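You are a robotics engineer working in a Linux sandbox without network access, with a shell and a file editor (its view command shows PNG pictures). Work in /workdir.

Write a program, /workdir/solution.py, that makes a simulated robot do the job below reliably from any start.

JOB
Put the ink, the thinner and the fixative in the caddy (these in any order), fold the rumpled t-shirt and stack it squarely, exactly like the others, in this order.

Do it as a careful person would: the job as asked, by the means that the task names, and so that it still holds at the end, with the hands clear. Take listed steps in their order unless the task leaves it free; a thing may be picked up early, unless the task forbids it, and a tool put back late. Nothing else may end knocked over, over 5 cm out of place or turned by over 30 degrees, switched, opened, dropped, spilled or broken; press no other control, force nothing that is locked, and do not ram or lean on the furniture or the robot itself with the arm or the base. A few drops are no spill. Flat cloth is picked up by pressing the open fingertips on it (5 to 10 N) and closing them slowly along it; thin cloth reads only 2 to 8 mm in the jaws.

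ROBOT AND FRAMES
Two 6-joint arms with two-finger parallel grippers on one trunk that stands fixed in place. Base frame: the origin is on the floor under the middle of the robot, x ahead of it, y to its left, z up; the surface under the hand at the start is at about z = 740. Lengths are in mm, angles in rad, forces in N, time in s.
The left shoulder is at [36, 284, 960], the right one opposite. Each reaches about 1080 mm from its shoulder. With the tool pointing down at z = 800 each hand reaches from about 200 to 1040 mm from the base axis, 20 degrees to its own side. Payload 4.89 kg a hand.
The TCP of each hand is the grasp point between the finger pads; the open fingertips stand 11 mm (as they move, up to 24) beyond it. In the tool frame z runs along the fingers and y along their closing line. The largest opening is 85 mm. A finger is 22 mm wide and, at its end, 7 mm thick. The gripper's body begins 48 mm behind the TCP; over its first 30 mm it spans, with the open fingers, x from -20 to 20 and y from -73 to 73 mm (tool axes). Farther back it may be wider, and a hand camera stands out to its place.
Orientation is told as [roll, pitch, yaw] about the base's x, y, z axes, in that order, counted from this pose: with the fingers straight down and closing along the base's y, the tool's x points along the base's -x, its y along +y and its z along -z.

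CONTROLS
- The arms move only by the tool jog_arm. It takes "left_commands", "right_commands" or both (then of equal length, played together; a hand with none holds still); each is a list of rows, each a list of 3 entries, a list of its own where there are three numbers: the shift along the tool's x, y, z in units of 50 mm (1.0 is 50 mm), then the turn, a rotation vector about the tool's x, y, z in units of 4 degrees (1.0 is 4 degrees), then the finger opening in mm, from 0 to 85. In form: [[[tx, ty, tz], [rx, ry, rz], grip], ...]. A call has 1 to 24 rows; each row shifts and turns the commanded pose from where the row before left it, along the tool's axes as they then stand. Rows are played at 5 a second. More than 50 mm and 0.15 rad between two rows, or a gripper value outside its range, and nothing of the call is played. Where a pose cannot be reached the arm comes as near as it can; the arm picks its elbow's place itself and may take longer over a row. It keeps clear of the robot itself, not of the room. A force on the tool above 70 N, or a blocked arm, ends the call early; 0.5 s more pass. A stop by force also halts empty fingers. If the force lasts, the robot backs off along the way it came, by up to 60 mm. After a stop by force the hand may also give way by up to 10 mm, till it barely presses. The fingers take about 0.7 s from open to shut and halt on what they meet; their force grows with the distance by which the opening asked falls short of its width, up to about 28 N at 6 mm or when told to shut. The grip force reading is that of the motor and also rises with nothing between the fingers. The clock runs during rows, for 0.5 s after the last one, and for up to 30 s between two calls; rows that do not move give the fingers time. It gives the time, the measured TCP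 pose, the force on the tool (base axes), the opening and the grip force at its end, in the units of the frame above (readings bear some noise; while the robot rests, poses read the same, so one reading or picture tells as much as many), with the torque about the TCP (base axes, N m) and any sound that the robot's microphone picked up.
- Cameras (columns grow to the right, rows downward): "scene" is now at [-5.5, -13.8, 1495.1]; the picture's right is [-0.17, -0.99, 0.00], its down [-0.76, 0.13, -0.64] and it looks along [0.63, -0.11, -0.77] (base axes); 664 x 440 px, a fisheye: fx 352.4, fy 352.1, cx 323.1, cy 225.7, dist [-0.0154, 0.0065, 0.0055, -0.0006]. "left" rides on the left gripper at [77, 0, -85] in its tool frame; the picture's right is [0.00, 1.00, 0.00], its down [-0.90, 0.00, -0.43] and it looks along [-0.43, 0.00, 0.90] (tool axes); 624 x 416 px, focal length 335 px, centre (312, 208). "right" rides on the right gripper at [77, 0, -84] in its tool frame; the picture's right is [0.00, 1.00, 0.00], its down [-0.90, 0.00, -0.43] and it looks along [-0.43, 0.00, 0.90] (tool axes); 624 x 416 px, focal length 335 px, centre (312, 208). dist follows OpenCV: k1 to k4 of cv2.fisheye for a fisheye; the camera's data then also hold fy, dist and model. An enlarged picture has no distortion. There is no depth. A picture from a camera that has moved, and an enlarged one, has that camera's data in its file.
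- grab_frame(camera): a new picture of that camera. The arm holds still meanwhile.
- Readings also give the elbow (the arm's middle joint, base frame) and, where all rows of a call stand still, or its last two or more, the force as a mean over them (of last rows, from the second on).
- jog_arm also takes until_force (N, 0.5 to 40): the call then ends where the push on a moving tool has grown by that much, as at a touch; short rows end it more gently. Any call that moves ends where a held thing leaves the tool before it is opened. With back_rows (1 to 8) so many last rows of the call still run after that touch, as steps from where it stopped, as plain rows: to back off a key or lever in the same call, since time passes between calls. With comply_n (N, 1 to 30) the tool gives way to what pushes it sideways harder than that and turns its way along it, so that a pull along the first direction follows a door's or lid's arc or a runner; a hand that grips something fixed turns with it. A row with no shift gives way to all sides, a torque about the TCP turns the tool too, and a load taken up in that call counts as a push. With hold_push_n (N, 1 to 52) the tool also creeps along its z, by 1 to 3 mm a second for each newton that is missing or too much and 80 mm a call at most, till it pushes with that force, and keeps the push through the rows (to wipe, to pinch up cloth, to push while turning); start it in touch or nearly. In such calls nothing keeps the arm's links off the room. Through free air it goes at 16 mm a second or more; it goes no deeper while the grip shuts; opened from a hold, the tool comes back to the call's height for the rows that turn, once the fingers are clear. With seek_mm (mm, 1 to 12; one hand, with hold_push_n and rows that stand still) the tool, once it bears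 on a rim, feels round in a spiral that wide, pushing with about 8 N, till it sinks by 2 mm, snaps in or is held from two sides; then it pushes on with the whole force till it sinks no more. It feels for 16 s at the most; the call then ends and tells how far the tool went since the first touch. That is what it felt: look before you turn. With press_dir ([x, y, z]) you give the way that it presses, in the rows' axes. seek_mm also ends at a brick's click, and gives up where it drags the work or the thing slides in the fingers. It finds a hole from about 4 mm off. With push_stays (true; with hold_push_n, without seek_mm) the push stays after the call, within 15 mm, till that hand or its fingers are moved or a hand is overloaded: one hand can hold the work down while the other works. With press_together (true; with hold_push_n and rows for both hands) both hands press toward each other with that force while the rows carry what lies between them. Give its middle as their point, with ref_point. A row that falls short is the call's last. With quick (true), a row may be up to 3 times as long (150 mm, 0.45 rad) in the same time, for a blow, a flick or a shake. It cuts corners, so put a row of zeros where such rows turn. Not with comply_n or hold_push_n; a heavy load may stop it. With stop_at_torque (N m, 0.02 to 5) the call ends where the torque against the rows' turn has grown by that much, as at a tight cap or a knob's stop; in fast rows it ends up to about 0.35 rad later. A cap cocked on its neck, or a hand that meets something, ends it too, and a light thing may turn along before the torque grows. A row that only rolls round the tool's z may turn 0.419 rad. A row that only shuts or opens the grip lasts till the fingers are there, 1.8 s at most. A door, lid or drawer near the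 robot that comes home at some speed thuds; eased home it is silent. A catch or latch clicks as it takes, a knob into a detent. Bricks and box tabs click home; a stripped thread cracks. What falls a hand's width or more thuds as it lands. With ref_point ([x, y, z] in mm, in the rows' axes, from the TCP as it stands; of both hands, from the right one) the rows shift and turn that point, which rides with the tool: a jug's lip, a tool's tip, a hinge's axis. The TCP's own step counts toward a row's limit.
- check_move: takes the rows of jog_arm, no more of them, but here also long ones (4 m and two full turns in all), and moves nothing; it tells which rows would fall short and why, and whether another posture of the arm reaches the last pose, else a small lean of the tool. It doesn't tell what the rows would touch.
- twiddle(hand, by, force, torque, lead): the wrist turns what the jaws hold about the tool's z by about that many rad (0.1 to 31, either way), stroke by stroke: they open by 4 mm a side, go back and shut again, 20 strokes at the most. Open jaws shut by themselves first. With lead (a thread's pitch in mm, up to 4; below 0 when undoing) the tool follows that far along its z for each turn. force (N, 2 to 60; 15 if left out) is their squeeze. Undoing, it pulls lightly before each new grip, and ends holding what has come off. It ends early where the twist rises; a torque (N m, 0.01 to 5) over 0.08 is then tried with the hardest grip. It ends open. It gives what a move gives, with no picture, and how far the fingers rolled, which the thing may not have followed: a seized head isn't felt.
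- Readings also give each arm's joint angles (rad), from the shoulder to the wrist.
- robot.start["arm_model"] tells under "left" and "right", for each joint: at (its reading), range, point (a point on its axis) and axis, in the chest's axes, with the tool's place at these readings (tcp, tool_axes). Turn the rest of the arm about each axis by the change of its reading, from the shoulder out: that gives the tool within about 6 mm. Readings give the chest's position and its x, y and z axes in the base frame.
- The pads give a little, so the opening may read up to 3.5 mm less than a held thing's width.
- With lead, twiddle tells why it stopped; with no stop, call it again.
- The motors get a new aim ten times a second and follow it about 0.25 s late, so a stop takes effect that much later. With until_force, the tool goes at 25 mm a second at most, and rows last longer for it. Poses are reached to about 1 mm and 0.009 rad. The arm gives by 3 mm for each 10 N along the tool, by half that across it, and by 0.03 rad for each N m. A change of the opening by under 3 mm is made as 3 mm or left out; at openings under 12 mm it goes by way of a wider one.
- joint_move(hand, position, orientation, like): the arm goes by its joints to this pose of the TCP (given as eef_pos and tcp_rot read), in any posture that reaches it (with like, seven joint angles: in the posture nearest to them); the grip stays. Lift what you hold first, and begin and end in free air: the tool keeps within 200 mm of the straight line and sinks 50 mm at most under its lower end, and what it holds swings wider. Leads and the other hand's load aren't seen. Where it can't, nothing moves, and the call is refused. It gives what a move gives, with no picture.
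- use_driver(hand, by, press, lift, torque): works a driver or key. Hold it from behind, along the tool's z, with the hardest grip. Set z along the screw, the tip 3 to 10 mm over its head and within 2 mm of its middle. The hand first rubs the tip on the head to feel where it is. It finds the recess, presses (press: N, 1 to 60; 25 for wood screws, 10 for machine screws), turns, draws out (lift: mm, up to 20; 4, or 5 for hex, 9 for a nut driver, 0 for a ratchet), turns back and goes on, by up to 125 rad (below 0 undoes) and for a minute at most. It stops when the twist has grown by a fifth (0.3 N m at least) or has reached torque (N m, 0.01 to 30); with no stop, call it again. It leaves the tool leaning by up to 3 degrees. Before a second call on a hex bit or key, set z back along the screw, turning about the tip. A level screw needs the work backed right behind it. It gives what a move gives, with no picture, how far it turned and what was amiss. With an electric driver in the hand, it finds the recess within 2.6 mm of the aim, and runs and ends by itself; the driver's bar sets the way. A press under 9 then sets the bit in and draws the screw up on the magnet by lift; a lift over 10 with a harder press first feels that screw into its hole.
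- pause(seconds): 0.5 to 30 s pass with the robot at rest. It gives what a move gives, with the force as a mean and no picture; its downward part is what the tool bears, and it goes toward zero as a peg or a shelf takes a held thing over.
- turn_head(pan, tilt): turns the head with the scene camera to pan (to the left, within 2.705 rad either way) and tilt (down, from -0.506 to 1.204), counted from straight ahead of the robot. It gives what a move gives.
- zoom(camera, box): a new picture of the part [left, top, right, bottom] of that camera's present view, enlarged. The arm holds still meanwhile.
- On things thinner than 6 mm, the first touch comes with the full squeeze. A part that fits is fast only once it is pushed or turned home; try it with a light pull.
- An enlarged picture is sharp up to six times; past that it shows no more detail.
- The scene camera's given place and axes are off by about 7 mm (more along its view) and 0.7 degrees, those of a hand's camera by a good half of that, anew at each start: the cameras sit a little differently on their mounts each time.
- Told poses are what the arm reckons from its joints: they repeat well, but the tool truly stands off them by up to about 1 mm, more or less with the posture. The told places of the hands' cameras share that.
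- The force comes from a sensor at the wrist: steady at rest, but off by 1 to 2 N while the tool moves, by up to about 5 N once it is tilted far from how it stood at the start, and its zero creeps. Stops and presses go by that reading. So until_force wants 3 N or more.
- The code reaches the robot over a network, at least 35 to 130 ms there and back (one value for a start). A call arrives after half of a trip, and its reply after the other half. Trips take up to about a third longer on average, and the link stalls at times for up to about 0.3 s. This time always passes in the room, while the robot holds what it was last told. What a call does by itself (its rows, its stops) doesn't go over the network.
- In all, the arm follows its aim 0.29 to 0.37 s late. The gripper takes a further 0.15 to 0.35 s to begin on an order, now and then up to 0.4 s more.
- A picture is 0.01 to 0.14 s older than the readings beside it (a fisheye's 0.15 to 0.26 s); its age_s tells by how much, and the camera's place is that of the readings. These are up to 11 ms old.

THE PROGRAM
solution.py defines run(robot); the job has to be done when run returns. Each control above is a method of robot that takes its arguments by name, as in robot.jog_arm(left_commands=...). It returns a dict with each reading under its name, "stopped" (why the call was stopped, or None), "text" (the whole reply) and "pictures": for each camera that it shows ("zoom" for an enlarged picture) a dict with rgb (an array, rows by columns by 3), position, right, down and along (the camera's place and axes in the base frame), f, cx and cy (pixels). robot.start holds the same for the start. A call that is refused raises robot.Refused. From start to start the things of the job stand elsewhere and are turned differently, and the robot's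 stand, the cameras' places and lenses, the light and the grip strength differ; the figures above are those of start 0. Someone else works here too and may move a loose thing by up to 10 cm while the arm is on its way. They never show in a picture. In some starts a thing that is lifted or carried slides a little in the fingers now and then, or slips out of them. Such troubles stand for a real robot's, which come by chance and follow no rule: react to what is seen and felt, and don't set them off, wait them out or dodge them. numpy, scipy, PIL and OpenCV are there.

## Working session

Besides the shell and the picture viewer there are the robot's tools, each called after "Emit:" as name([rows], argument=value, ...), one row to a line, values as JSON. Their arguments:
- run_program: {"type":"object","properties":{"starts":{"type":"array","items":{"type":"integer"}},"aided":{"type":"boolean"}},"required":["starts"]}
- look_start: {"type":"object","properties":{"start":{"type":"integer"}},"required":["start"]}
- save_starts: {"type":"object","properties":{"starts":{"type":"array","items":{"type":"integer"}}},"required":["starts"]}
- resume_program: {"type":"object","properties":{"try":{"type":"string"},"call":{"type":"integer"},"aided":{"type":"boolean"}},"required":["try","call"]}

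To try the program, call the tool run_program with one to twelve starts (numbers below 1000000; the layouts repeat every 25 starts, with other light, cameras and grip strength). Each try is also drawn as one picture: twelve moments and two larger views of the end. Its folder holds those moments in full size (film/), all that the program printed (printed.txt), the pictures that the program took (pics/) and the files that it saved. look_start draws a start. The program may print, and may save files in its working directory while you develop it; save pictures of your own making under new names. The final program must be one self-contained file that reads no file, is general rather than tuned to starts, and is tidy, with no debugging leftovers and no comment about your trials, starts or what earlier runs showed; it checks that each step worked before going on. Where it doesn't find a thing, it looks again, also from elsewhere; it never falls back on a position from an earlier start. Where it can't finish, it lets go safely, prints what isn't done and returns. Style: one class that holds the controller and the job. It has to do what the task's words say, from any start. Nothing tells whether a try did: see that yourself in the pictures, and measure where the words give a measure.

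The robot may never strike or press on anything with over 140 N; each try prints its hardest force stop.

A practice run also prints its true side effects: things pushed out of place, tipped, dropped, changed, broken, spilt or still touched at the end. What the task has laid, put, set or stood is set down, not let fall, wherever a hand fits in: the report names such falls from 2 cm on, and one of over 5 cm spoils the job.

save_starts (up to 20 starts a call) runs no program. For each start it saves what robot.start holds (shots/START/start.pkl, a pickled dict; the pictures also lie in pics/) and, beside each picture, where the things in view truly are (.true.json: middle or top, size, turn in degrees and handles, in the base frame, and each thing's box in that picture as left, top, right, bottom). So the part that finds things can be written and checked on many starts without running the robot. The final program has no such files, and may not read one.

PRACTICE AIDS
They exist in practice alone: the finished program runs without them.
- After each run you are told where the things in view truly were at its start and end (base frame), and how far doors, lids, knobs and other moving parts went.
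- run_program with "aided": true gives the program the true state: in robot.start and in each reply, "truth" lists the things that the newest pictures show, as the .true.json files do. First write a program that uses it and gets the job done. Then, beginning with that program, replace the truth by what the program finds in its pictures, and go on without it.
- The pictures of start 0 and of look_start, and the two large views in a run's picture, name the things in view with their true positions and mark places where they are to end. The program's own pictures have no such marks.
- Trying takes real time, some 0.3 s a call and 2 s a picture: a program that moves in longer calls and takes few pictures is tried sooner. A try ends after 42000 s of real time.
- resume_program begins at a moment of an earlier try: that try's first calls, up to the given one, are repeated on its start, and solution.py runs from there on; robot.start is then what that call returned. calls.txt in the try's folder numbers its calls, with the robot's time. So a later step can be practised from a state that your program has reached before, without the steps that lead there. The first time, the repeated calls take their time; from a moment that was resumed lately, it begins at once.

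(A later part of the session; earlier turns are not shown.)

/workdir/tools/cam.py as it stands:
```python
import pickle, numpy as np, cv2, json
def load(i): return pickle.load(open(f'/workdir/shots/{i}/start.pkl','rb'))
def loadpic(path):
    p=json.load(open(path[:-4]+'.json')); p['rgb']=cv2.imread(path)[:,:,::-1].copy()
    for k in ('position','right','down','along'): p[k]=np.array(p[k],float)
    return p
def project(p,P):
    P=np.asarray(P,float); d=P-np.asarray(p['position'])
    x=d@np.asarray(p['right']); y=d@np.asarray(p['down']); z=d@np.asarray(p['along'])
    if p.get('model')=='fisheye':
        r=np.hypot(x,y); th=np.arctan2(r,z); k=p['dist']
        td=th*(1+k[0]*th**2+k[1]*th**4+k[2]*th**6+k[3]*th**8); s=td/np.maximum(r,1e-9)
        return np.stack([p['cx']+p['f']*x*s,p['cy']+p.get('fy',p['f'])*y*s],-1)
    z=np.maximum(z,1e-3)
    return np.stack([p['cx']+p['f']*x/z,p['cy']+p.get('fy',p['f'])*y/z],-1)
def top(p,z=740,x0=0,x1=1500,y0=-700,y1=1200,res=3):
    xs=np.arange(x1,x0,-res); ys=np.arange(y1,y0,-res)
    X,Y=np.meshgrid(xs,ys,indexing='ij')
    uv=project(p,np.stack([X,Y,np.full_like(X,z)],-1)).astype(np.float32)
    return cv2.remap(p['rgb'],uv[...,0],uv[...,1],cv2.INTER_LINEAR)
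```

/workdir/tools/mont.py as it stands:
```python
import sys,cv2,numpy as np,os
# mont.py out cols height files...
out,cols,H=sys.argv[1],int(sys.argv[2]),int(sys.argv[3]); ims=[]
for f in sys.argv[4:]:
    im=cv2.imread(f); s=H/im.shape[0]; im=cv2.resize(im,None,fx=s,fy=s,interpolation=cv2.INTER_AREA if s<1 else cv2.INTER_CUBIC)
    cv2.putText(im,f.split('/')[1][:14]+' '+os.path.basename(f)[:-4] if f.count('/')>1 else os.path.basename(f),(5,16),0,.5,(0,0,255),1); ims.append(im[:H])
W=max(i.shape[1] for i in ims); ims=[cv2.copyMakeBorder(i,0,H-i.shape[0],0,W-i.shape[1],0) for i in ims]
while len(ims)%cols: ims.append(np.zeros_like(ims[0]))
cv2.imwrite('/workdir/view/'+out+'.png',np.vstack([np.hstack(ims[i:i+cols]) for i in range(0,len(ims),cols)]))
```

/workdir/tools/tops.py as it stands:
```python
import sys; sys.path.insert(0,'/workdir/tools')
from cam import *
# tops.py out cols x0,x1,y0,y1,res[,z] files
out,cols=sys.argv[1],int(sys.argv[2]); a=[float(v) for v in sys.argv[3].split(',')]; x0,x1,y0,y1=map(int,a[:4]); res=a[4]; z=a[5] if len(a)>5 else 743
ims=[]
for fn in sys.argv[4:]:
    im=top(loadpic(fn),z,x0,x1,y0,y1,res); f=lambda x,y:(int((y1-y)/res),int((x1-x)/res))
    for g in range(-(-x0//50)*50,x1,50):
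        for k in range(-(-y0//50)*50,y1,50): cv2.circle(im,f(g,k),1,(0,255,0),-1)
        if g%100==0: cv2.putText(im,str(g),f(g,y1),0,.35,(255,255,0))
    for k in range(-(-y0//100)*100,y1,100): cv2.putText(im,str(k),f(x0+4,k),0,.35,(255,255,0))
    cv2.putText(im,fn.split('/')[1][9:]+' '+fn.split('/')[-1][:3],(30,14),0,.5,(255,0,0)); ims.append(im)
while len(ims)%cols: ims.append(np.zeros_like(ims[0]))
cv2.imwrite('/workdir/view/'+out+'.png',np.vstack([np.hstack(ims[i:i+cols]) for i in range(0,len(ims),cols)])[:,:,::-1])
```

View /workdir/runs/008_start144/film.png

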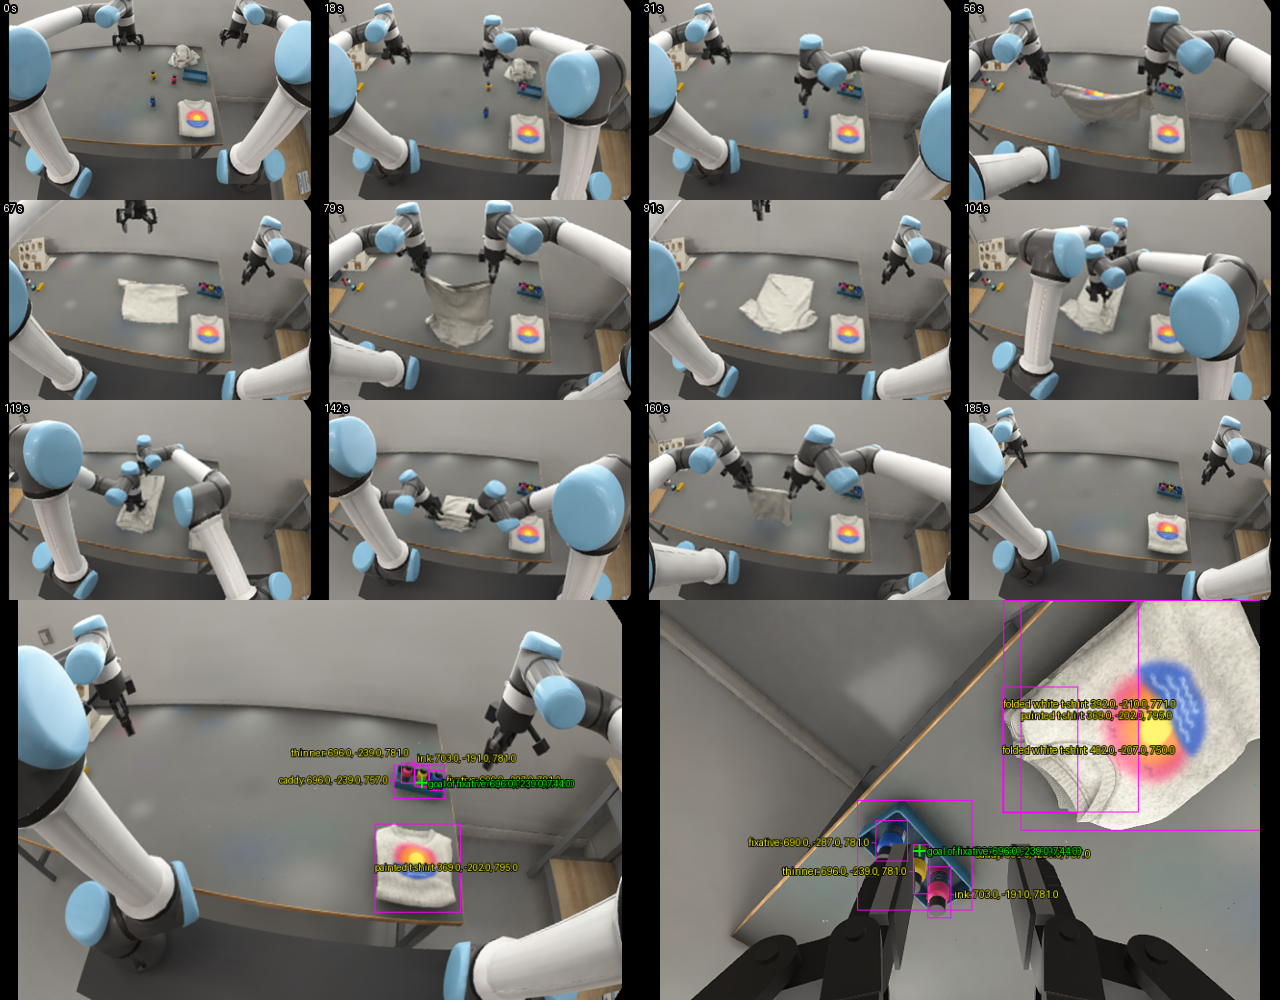

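```bash
cd /workdir; for k in 2 3 4; do F=""; for s in 19 44 69 94 119 144 169 194 219 244 269 294; do f=$(ls runs/008_start$s/pics/*_left.png | sed -n ${k}p); F="$F $f"; done; python3 tools/tops.py t$k 4 290,850,-130,450,1.8,746 $F; done
```

```text
(no output)
```

View /workdir/view/t2.png

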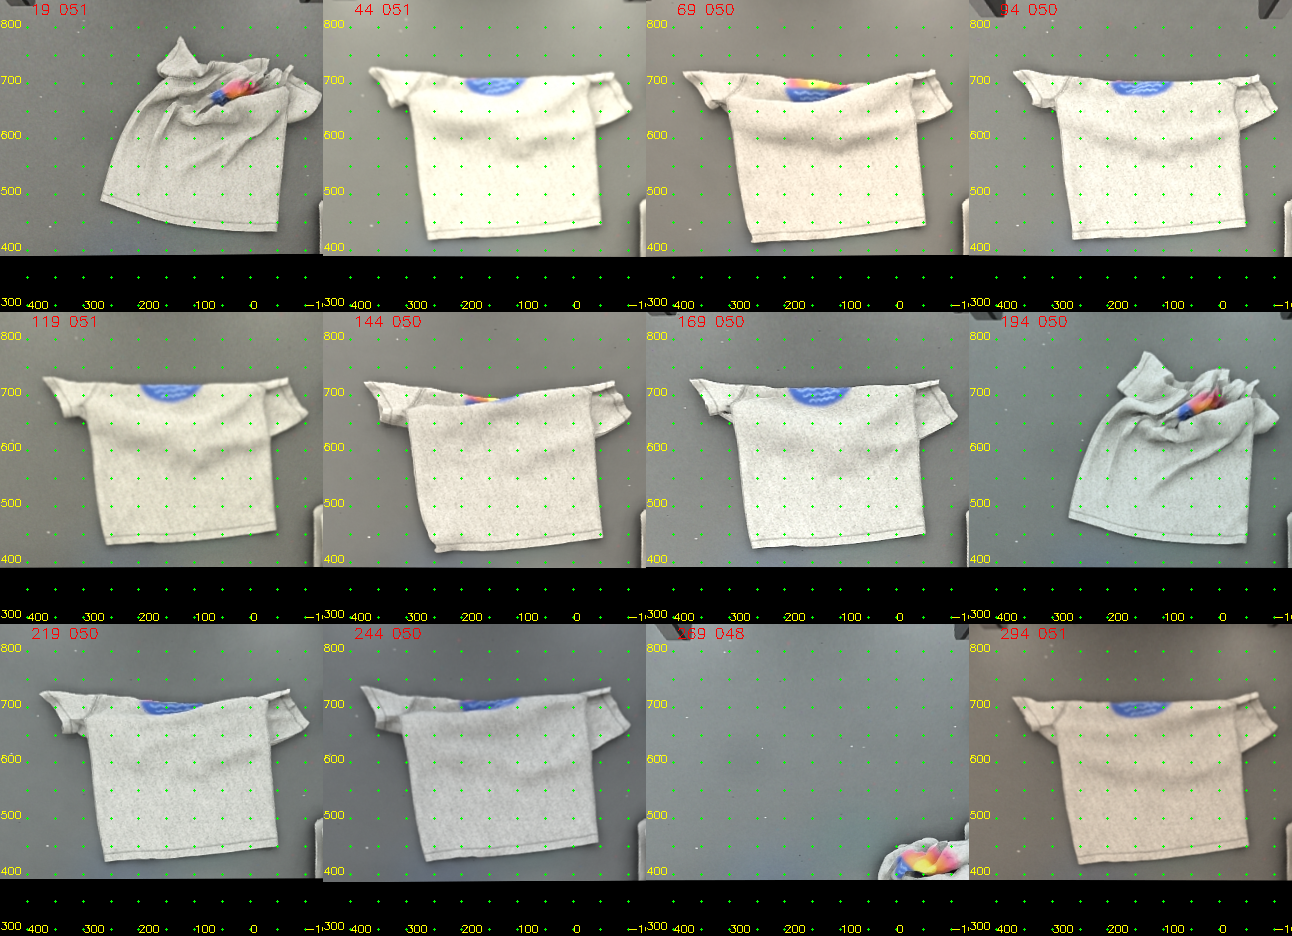

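View /workdir/view/t3.png

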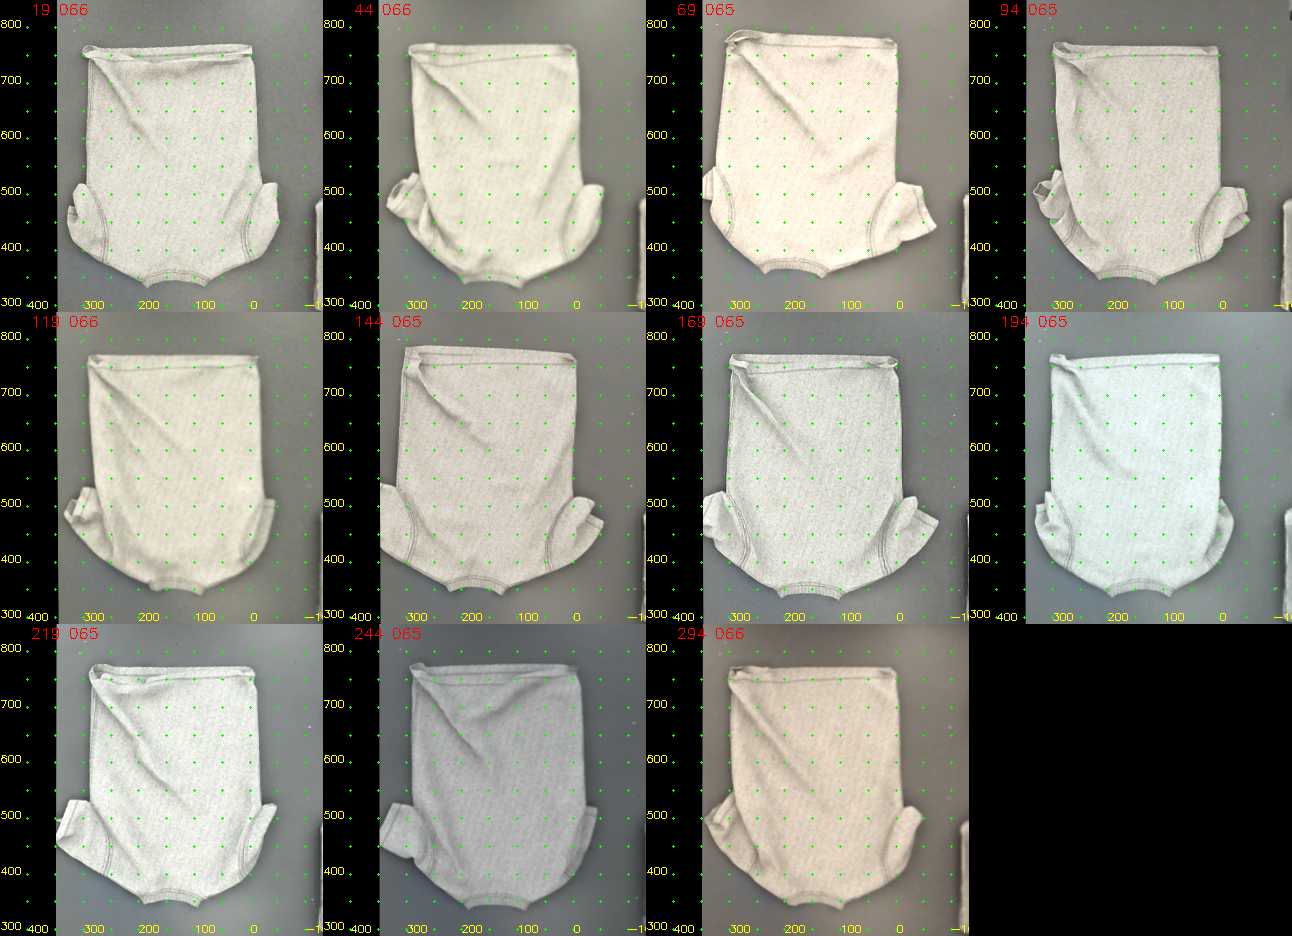

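View /workdir/view/t4.png

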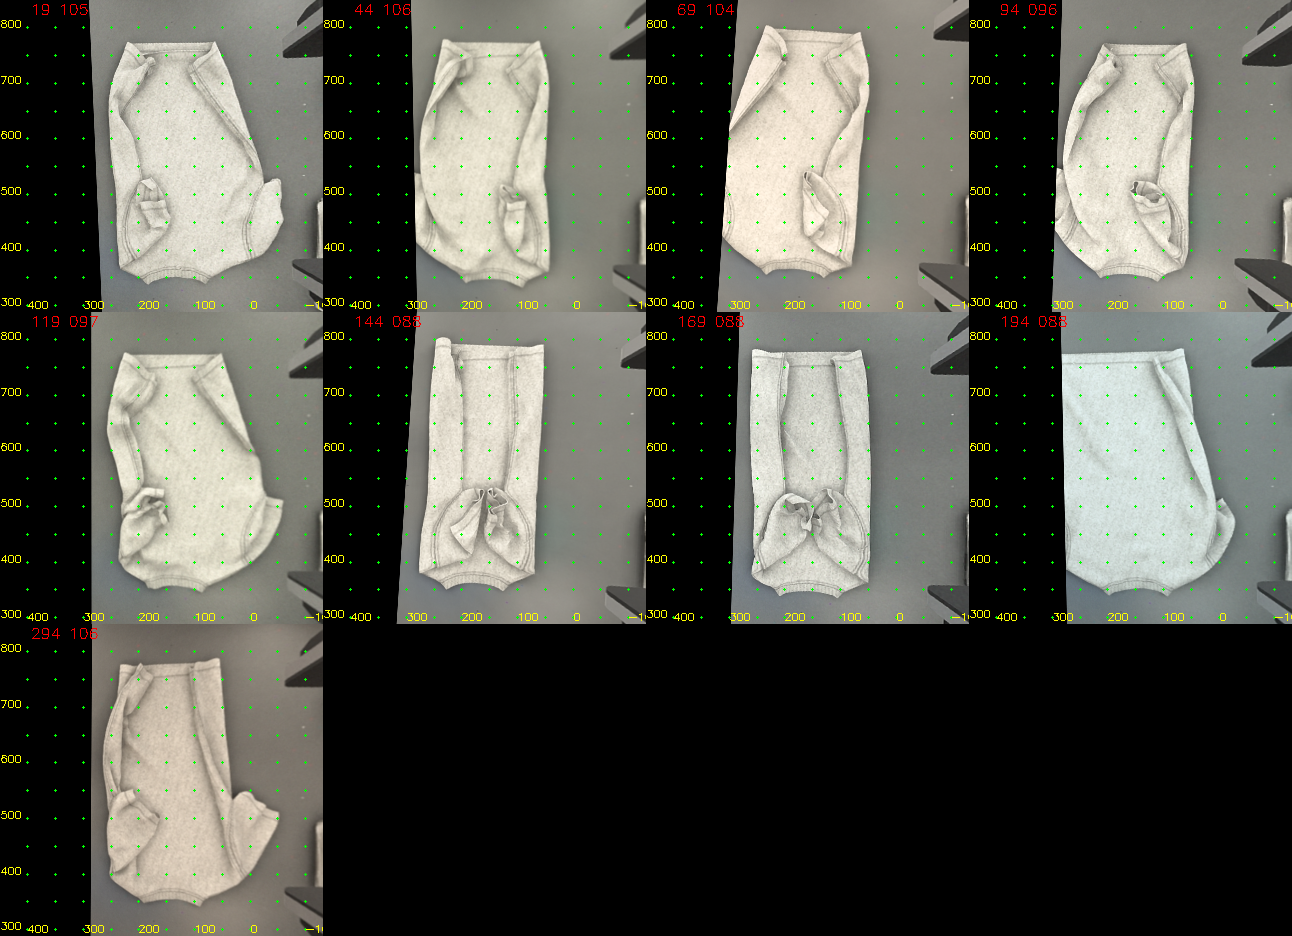

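```bash
cd /workdir; for s in 19 44 69 94 119 144 169 194 219 244 269 294; do echo == $s; grep -E "^\[(shut|lay1|lay2|lay3|fold|lift|carry)\]" runs/008_start$s/log.txt | sed -E 's/real=[0-9]+ //; s/stop=None //; s/\| [lr] \[[^]]*\] F\[[^]]*\]//g; s/t=[0-9.]+ //' | tr '\n' ' ' | cut -c1-900; echo; done
```

```text
== 19
[shut]  w2.8 g42.9  w2.8 g43.1 [lay1]  w2.8 g42.7  w2.5 g43.0 [shut]  w1.5 g42.6  w1.5 g43.3 [lay2]  w1.5 g42.6  w1.5 g42.5 [shut]  w1.5 g42.3  w35.5 g0.1 [fold]  w1.5 g42.9  w35.5 g0.1 [shut]  w35.5 g0.0  w1.5 g42.4 [fold]  w35.5 g0.1  w1.5 g42.9 [shut]  w2.0 g42.8  w35.5 g0.0 [fold]  w2.0 g42.6  w35.5 g0.1 [shut]  w36.0 g0.0  w0.0 g35.1 [fold]  w36.0 g0.1  w0.0 g34.6 [shut]  w2.0 g40.2  w2.8 g42.5 [lift]  w2.0 g39.1  w2.8 g43.5 [carry]  w2.0 g40.2  w2.8 g42.7 

== 44
[shut]  w4.0 g10.4  w3.6 g7.5 [lay1]  w4.0 g10.1  w3.1 g5.9 [shut]  w1.6 g36.3  w1.6 g36.9 [lay2]  w1.6 g36.9  w1.6 g37.1 [shut]  w1.6 g36.4  w35.5 g0.1 [fold]  w1.6 g37.3  w35.5 g0.1 [shut]  w35.5 g0.1  w2.4 g37.1 [fold]  w35.5 g0.1  w2.4 g36.6 [shut]  w0.0 g29.9  w36.4 g0.0 [fold]  w0.0 g29.5  w36.4 g0.0 [shut]  w36.0 g0.1  w2.4 g37.2 [fold]  w36.0 g0.0  w2.4 g37.0 [shut]  w2.4 g14.8  w3.6 g13.6 [lift]  w2.4 g15.0  w3.1 g11.9 [carry]  w2.4 g15.0  w3.1 g11.7 

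== 69
[shut]  w3.5 g13.5  w2.4 g41.6 [lay1]  w3.1 g13.2  w2.4 g40.9 [shut]  w2.4 g42.6  w1.8 g42.6 [lay2]  w2.4 g42.7  w1.8 g42.9 [shut]  w2.4 g42.9  w36.4 g0.0 [fold]  w2.1 g42.9  w36.4 g0.1 [shut]  w36.4 g0.0  w2.4 g43.4 [fold]  w36.4 g0.1  w2.4 g42.6 [shut]  w0.0 g31.0  w36.4 g0.0 [fold]  w0.0 g30.9  w36.4 g0.1 [shut]  w36.0 g0.1  w2.8 g42.8 [fold]  w36.0 g0.1  w2.8 g43.0 [shut]  w3.5 g42.5  w4.9 g4.9 [fold]  w3.5 g42.6  w2.4 g42.7 [shut]  w3.5 g42.7  w6.6 g33.1 [lift]  w3.5 g42.9  w6.3 g32.9 [carry]  w3.5 g42.8  w6.3 g32.0 

== 94
[shut]  w2.7 g38.8  w3.4 g7.8 [lay1]  w2.7 g38.5  w2.3 g32.5 [shut]  w1.9 g38.5  w1.5 g38.1 [lay2]  w1.5 g39.0  w1.5 g38.8 [shut]  w2.3 g39.1  w1.9 g38.9 [fold]  w2.3 g39.0  w1.5 g38.5 [shut]  w0.0 g28.8  w35.7 g0.0 [fold]  w0.0 g28.6  w35.7 g0.1 [shut]  w36.1 g0.0  w3.0 g38.9 [fold]  w36.1 g0.1  w3.0 g39.1 [shut]  w1.9 g39.1  w4.2 g38.4 [lift]  w1.9 g39.0  w3.4 g38.8 [carry]  w1.9 g38.8  w3.4 g38.5 

== 119
[shut]  w3.1 g29.0  w3.1 g11.9 [lay1]  w3.1 g28.5  w2.8 g10.6 [shut]  w1.8 g30.9  w1.8 g31.4 [lay2]  w1.8 g30.7  w1.8 g30.9 [shut]  w2.4 g30.6  w2.1 g30.7 [fold]  w2.4 g30.7  w2.1 g30.9 [shut]  w2.1 g30.9  w36.0 g0.1 [fold]  w2.1 g30.3  w36.0 g0.0 [shut]  w36.0 g0.1  w0.0 g25.1 [fold]  w36.0 g0.1  w0.0 g25.1 [shut]  w3.5 g30.7  w2.4 g30.9 [fold]  w3.5 g30.7  w2.4 g30.6 [shut]  w7.3 g20.8  w4.9 g30.5 [lift]  w6.3 g19.4  w4.5 g30.6 [carry]  w6.3 g19.1  w4.5 g30.8 

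== 144
[shut]  w5.7 g2.5  w4.8 g2.9 [lay1]  w3.1 g24.9  w2.3 g25.3 [shut]  w3.1 g24.7  w1.7 g24.4 [lay2]  w3.1 g24.3  w1.7 g24.5 [shut]  w2.7 g25.1  w4.0 g8.8 [fold]  w2.3 g24.8  w3.6 g8.3 [shut]  w4.4 g7.0  w2.1 g25.0 [fold]  w4.0 g6.4  w2.1 g24.6 [shut]  w4.0 g24.8  w3.1 g24.4 [fold]  w4.0 g24.8  w3.1 g24.3 [shut]  w6.3 g19.3  w6.7 g25.4 [lift]  w6.3 g19.5  w6.7 g25.2 [carry]  w6.3 g19.3  w6.7 g25.3 

== 169
[shut]  w3.2 g23.4  w3.2 g6.6 [lay1]  w3.2 g23.2  w2.7 g5.5 [shut]  w1.9 g23.7  w1.6 g23.7 [lay2]  w1.9 g23.5  w1.6 g24.2 [shut]  w2.4 g24.6  w2.7 g24.1 [fold]  w2.4 g24.0  w2.7 g24.0 [shut]  w4.1 g23.9  w1.9 g24.4 [fold]  w4.1 g24.1  w1.9 g23.6 [shut]  w4.3 g6.3  w3.5 g23.4 [lift]  w4.1 g6.0  w3.5 g23.6 [carry]  w4.1 g6.1  w3.5 g23.9 

== 194
[shut]  w3.1 g28.8  w3.1 g28.5 [lay1]  w2.9 g28.4  w2.9 g28.5 [shut]  w2.1 g29.0  w1.6 g28.8 [lay2]  w1.6 g28.7  w1.6 g28.9 [shut]  w2.3 g28.4  w0.0 g23.4 [fold]  w2.1 g28.9  w0.0 g23.1 [shut]  w0.0 g20.1  w0.0 g23.5 [fold]  w0.0 g20.8  w0.0 g23.1 [shut]  w2.3 g28.6  w2.1 g29.1 [lift]  w2.3 g29.1  w2.1 g29.0 [carry]  w2.3 g29.1  w2.1 g28.6 

== 219
[shut]  w3.2 g24.7  w2.9 g25.0 [lay1]  w3.2 g24.6  w2.5 g24.5 [shut]  w2.5 g24.7  w1.4 g24.2 [lay2]  w2.2 g24.6  w1.4 g24.8 [shut]  w2.5 g25.0  w0.0 g20.2 [lay3]  w2.2 g24.9  w0.0 g20.2 [fold] stop=stopped in row 13 (left hand): the arm was blocked (arm near the other arm); the commanded pose is now the measured one  w2.2 g24.9  w0.0 g20.2 

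== 244
[shut]  w5.1 g2.6  w4.1 g6.4 [lay1]  w3.1 g23.2  w2.7 g3.9 [shut]  w1.7 g23.3  w1.7 g23.2 [lay2]  w1.7 g22.5  w1.7 g22.9 [shut]  w2.4 g22.9  w0.0 g18.9 [lay3]  w2.0 g22.9  w0.0 g18.7 [fold]  w2.0 g23.2  w0.0 g19.0 

== 269
[shut]  w4.1 g4.4  w3.0 g22.6 [lay1] stop=stopped in row 22 (left hand): the held thing left the tool; the commanded pose is now the measured one  w0.0 g18.3  w3.0 g22.7 

== 294
[shut]  w3.6 g6.8  w2.9 g21.4 [lay1]  w3.6 g6.9  w2.4 g21.7 [shut]  w1.9 g22.4  w1.9 g21.5 [lay2]  w1.9 g21.7  w1.6 g21.8 [shut]  w1.9 g22.2  w36.0 g0.1 [fold]  w1.9 g22.2  w36.0 g0.0 [shut]  w36.0 g0.1  w1.6 g22.0 [fold] stop=stopped in row 4 (right hand): the held thing left the tool; the commanded pose is now the measured one  w36.0 g0.0  w0.0 g15.9 [shut]  w3.1 g21.9  w36.0 g0.1 [fold]  w3.1 g21.8  w36.0 g0.0 [shut]  w36.4 g0.0  w2.4 g21.8 [fold]  w36.4 g0.1  w2.4 g22.2 [shut]  w3.1 g4.0  w3.1 g7.3 [lift]  w3.1 g4.5  w2.9 g6.5 [carry]  w3.1 g3.5  w2.9 g6.9 
```

```bash
cd /workdir; ls runs/008_start19/film; grep -A4 -E "^\[lay1\]" runs/008_start{19,194,269}/log.txt | cut -c1-260; grep -B3 -A2 "stopped" runs/008_start294/log.txt runs/008_start244/log.txt | cut -c1-330;  python3 tools/mont.py m 3 400 $(ls runs/008_start19/film/* | sed -n 4,5p) $(ls runs/008_start194/film/* | sed -n 4,5p) $(ls runs/008_start269/film/* | sed -n 9,10p)
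```

```text
00_0s.png
01_17s.png
02_29s.png
03_46s.png
04_69s.png
05_75s.png
06_95s.png
07_101s.png
08_124s.png
09_148s.png
10_166s.png
11_189s.png
runs/008_start19/log.txt:[lay1] t=59.1 real=595 stop=None | l [717.8, 359.7, 771.1] F[-0.4, -11.3, 0.1] w2.8 g42.7 | r [719.4, -56.7, 769.2] F[-0.2, 11.0, 0.5] w2.5 g43.0
runs/008_start19/log.txt-[open] t=62.0 real=676 stop=None | l [717.5, 359.9, 771.3] F[0.1, -0.8, -0.3] w32.0 g0.1 | r [719.2, -57.5, 769.2] F[0.0, 0.0, -0.5] w32.5 g0.0
runs/008_start19/log.txt-[off] t=63.1 real=697 stop=None | l [719.5, 361.2, 859.9] F[-0.9, -0.1, -0.3] w32.0 g0.0 | r [721.8, -62.2, 857.5] F[-0.4, 0.3, -1.0] w32.5 g0.1
runs/008_start19/log.txt-[park] t=65.6 real=702 stop=None | l [519.4, 559.7, 1050.5] F[0.4, -0.5, 0.0] w36.0 g0.1 | r [520.8, -330.5, 1050.2] F[-0.1, 0.1, -0.8] w36.5 g0.1
runs/008_start19/log.txt-[look] t=69.2 real=712 stop=None | l [532.1, 150.1, 1212.7] F[-0.9, 0.4, -0.2] w84.8 g0.0 | r [519.9, -330.3, 1050.3] F[-0.2, 0.3, -1.0] w36.5 g0.0
--
runs/008_start194/log.txt:[lay1] t=59.4 real=580 stop=None | l [719.8, 359.4, 770.2] F[0.1, -11.2, 0.4] w2.9 g28.4 | r [718.0, -58.2, 769.3] F[-0.4, 9.7, -0.5] w2.9 g28.5
runs/008_start194/log.txt-[open] t=61.4 real=649 stop=None | l [720.0, 359.7, 769.5] F[-0.2, -0.6, -0.1] w32.0 g0.0 | r [717.9, -58.4, 768.9] F[0.0, -0.6, -1.5] w31.7 g0.0
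runs/008_start194/log.txt-[off] t=62.5 real=671 stop=None | l [721.5, 361.5, 859.0] F[-0.3, -0.1, -1.0] w32.0 g0.0 | r [720.5, -61.9, 857.3] F[0.4, -1.4, -2.5] w31.7 g0.0
runs/008_start194/log.txt-[park] t=65.0 real=678 stop=None | l [520.4, 560.9, 1050.5] F[0.3, -1.0, -0.2] w35.9 g0.0 | r [519.5, -330.3, 1050.2] F[0.2, -0.5, -1.6] w35.6 g0.0
runs/008_start194/log.txt-[look] t=68.5 real=687 stop=None | l [530.7, 150.4, 1215.0] F[-0.1, -0.1, 0.0] w84.8 g0.0 | r [520.5, -329.2, 1050.3] F[0.1, -1.1, -1.0] w35.6 g0.1
--
runs/008_start269/log.txt:[lay1] t=52.4 real=460 stop=stopped in row 22 (left hand): the held thing left the tool; the commanded pose is now the measured one | l [383.7, 335.7, 1124.4] F[0.4, -0.6, 0.1] w0.0 g18.3 | r [384.0, -84.3, 1127.3] F[-0.2, 0.1, -0.7] 
runs/008_start269/log.txt-[open] t=54.0 real=518 stop=None | l [383.9, 335.6, 1124.6] F[0.6, -0.6, 0.7] w31.8 g0.1 | r [384.2, -84.3, 1127.3] F[-0.3, -0.2, -0.1] w31.8 g0.1
runs/008_start269/log.txt-[off] t=55.1 real=535 stop=None | l [383.8, 335.6, 1214.2] F[-0.2, -0.1, 0.3] w31.8 g0.0 | r [384.4, -84.4, 1217.0] F[-0.4, -0.2, 0.7] w31.8 g0.1
runs/008_start269/log.txt-[park] t=57.4 real=542 stop=None | l [519.9, 560.0, 1050.1] F[-0.4, -0.4, 0.2] w35.9 g0.2 | r [519.6, -330.2, 1050.6] F[0.1, -0.3, 0.4] w35.9 g0.1
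runs/008_start269/log.txt-[look] t=60.2 real=551 stop=None | l [531.1, 149.7, 1215.1] F[-0.2, -0.1, 0.6] w85.1 g0.0 | r [519.5, -330.3, 1049.5] F[-0.2, 0.5, 0.7] w35.9 g0.0
runs/008_start294/log.txt-[over] t=109.1 real=1190 stop=None | l [519.3, 560.2, 1050.2] F[0.5, -0.1, -1.0] w36.0 g0.1 | r [477.4, -49.4, 850.8] F[0.0, -0.1, 0.2] w36.0 g0.0
runs/008_start294/log.txt-[down] t=110.5 real=1206 stop=None | l [519.3, 559.9, 1050.3] F[0.7, 0.2, -0.7] w36.0 g0.0 | r [478.0, -48.8, 765.8] F[-0.8, -0.5, 7.5] w36.4 g1.3
runs/008_start294/log.txt-[shut] t=111.8 real=1244 stop=None | l [519.1, 560.0, 1050.3] F[0.6, 0.2, -0.5] w36.0 g0.1 | r [478.2, -47.8, 766.6] F[0.3, 3.8, 12.8] w1.6 g22.0
runs/008_start294/log.txt:[fold] t=113.2 real=1273 stop=stopped in row 4 (right hand): the held thing left the tool; the commanded pose is now the measured one | l [519.4, 559.8, 1050.3] F[0.7, 0.1, -0.8] w36.0 g0.0 | r [477.9, -11.9, 807.0] F[0.4, -0.3, -0.2] w0.0 g15.9
runs/008_start294/log.txt-[open] t=114.8 real=1277 stop=None | l [519.3, 559.9, 1050.3] F[0.5, -0.1, -1.0] w36.0 g0.0 | r [477.8, -11.6, 807.0] F[-0.1, -0.5, -0.2] w31.9 g0.0
runs/008_start294/log.txt-[off] t=116.0 real=1280 stop=None | l [519.3, 559.9, 1050.3] F[0.4, -0.2, -0.9] w36.0 g0.0 | r [477.6, -11.5, 896.5] F[0.2, -0.6, -0.3] w31.9 g0.1
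--
runs/008_start244/log.txt-[park] t=115.1 real=1470 stop=None | l [520.4, 559.8, 1050.4] F[-0.5, 0.6, -0.5] w36.0 g0.0 | r [522.0, -331.0, 1049.3] F[0.2, 0.4, 0.0] w36.0 g0.1
runs/008_start244/log.txt-   truth {'own_corners': [[386.0, 339.0, 745.0], [670.0, 358.0, 742.0], [343.0, 327.0, 781.0], [393.0, 385.0, 741.0]], 'neck': [419.0, 264.0, 742.0], 'top_z': 804.0, 'lies_open': 0.36}
runs/008_start244/log.txt-   truth {'own_corners': [[386.0, 339.0, 745.0], [670.0, 358.0, 742.0], [343.0, 327.0, 781.0], [393.0, 385.0, 741.0]], 'neck': [419.0, 264.0, 742.0], 'top_z': 804.0, 'lies_open': 0.36}
runs/008_start244/log.txt:[over] t=119.4 real=1484 stop=stopped in row 18 (left hand): the force on the tool passed its limit at 83 N (the readings are from after the stop) (hand on the other arm); the commanded pose is now the measured one | l [415.1, 401.8, 890.0] F[-1.2, 6.0, 1.6] w35.4 g0.0 | r [432.0, 329.8, 884.5] F[0.9, -
runs/008_start244/log.txt:[down] t=120.5 real=1487 stop=stopped in row 3 (left hand): the force on the tool passed its limit at 88 N (the readings are from after the stop) (hand on the other arm); the commanded pose is now the measured one | l [415.7, 410.2, 874.4] F[2.6, 13.1, -0.2] w34.0 g0.1 | r [429.5, 343.7, 867.3] F[-2.0, 
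```

View /workdir/view/m.png

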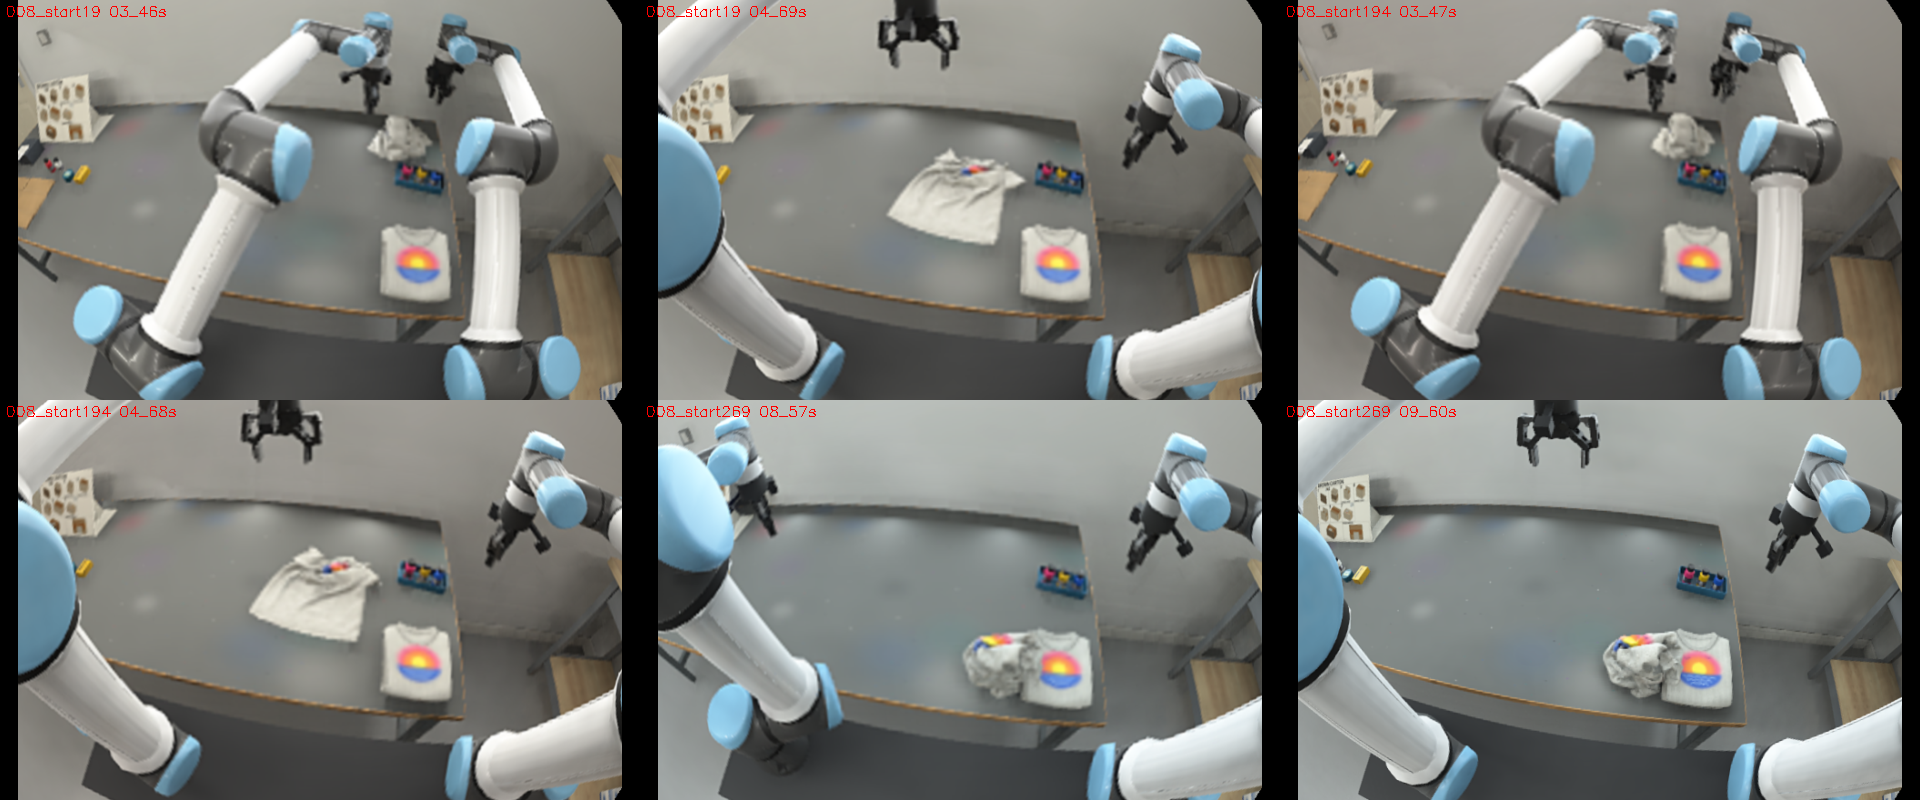

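```bash
cd /workdir
cat > tools/lay.py <<'E'
import sys; sys.path.insert(0,'/workdir/tools')
from cam import *
ims=[]
for i in range(25):
    p=loadpic(f'/workdir/shots/{i}/pics/000_scene.png'); r=4.2; im=top(p,740,100,1300,-700,900,r); f=lambda x,y:(int((900-y)/r),int((1300-x)/r))
    for y,c in((420,(255,255,0)),(-420,(0,255,255))): cv2.circle(im,f(60,y),int(1030/r),c,1)
    cv2.putText(im,str(i),(5,20),0,.7,(255,0,0),2); ims.append(im)
cv2.imwrite('/workdir/view/m.png',np.vstack([np.hstack(ims[i:i+5]) for i in range(0,25,5)])[:,:,::-1])
E
python3 tools/lay.py; python3 - <<'E'
import json,numpy as np
for i in range(25):
    T=json.load(open(f'/workdir/shots/{i}/pics/000_scene.true.json'))['things']
    g=lambda n:[o for o in T if o['name']==n]
    p=max(g('folded white t-shirt'),key=lambda o:o['centre'][2]); c=g('caddy')[0]; s=g('painted t-shirt')[0]
    n=np.array(s['neck'])-s['centre']
    print(i,'pile',[int(v) for v in p['centre'][:2]],int(p['yaw'])+90,'caddy',[int(v) for v in c['centre'][:2]],int(c['yaw'])+90,'heap',[int(v) for v in s['centre'][:2]],int(np.degrees(np.arctan2(n[1],n[0]))))
E
```

```text
0 pile [384, -141] 2 caddy [640, -65] 0 heap [839, -41] -38
1 pile [350, -118] 2 caddy [572, -72] -10 heap [788, -96] -16
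2 pile [515, 27] -42 caddy [726, -193] 134 heap [867, -319] -53
3 pile [389, -192] -1 caddy [619, -222] -14 heap [894, -152] 5
4 pile [350, -141] 0 caddy [572, -100] -24 heap [857, -85] -15
5 pile [409, -93] -2 caddy [518, 150] -66 heap [833, -3] -5Traceback (most recent call last):
  File "<stdin>", line 5, in <module>
ValueError: max() iterable argument is empty
```

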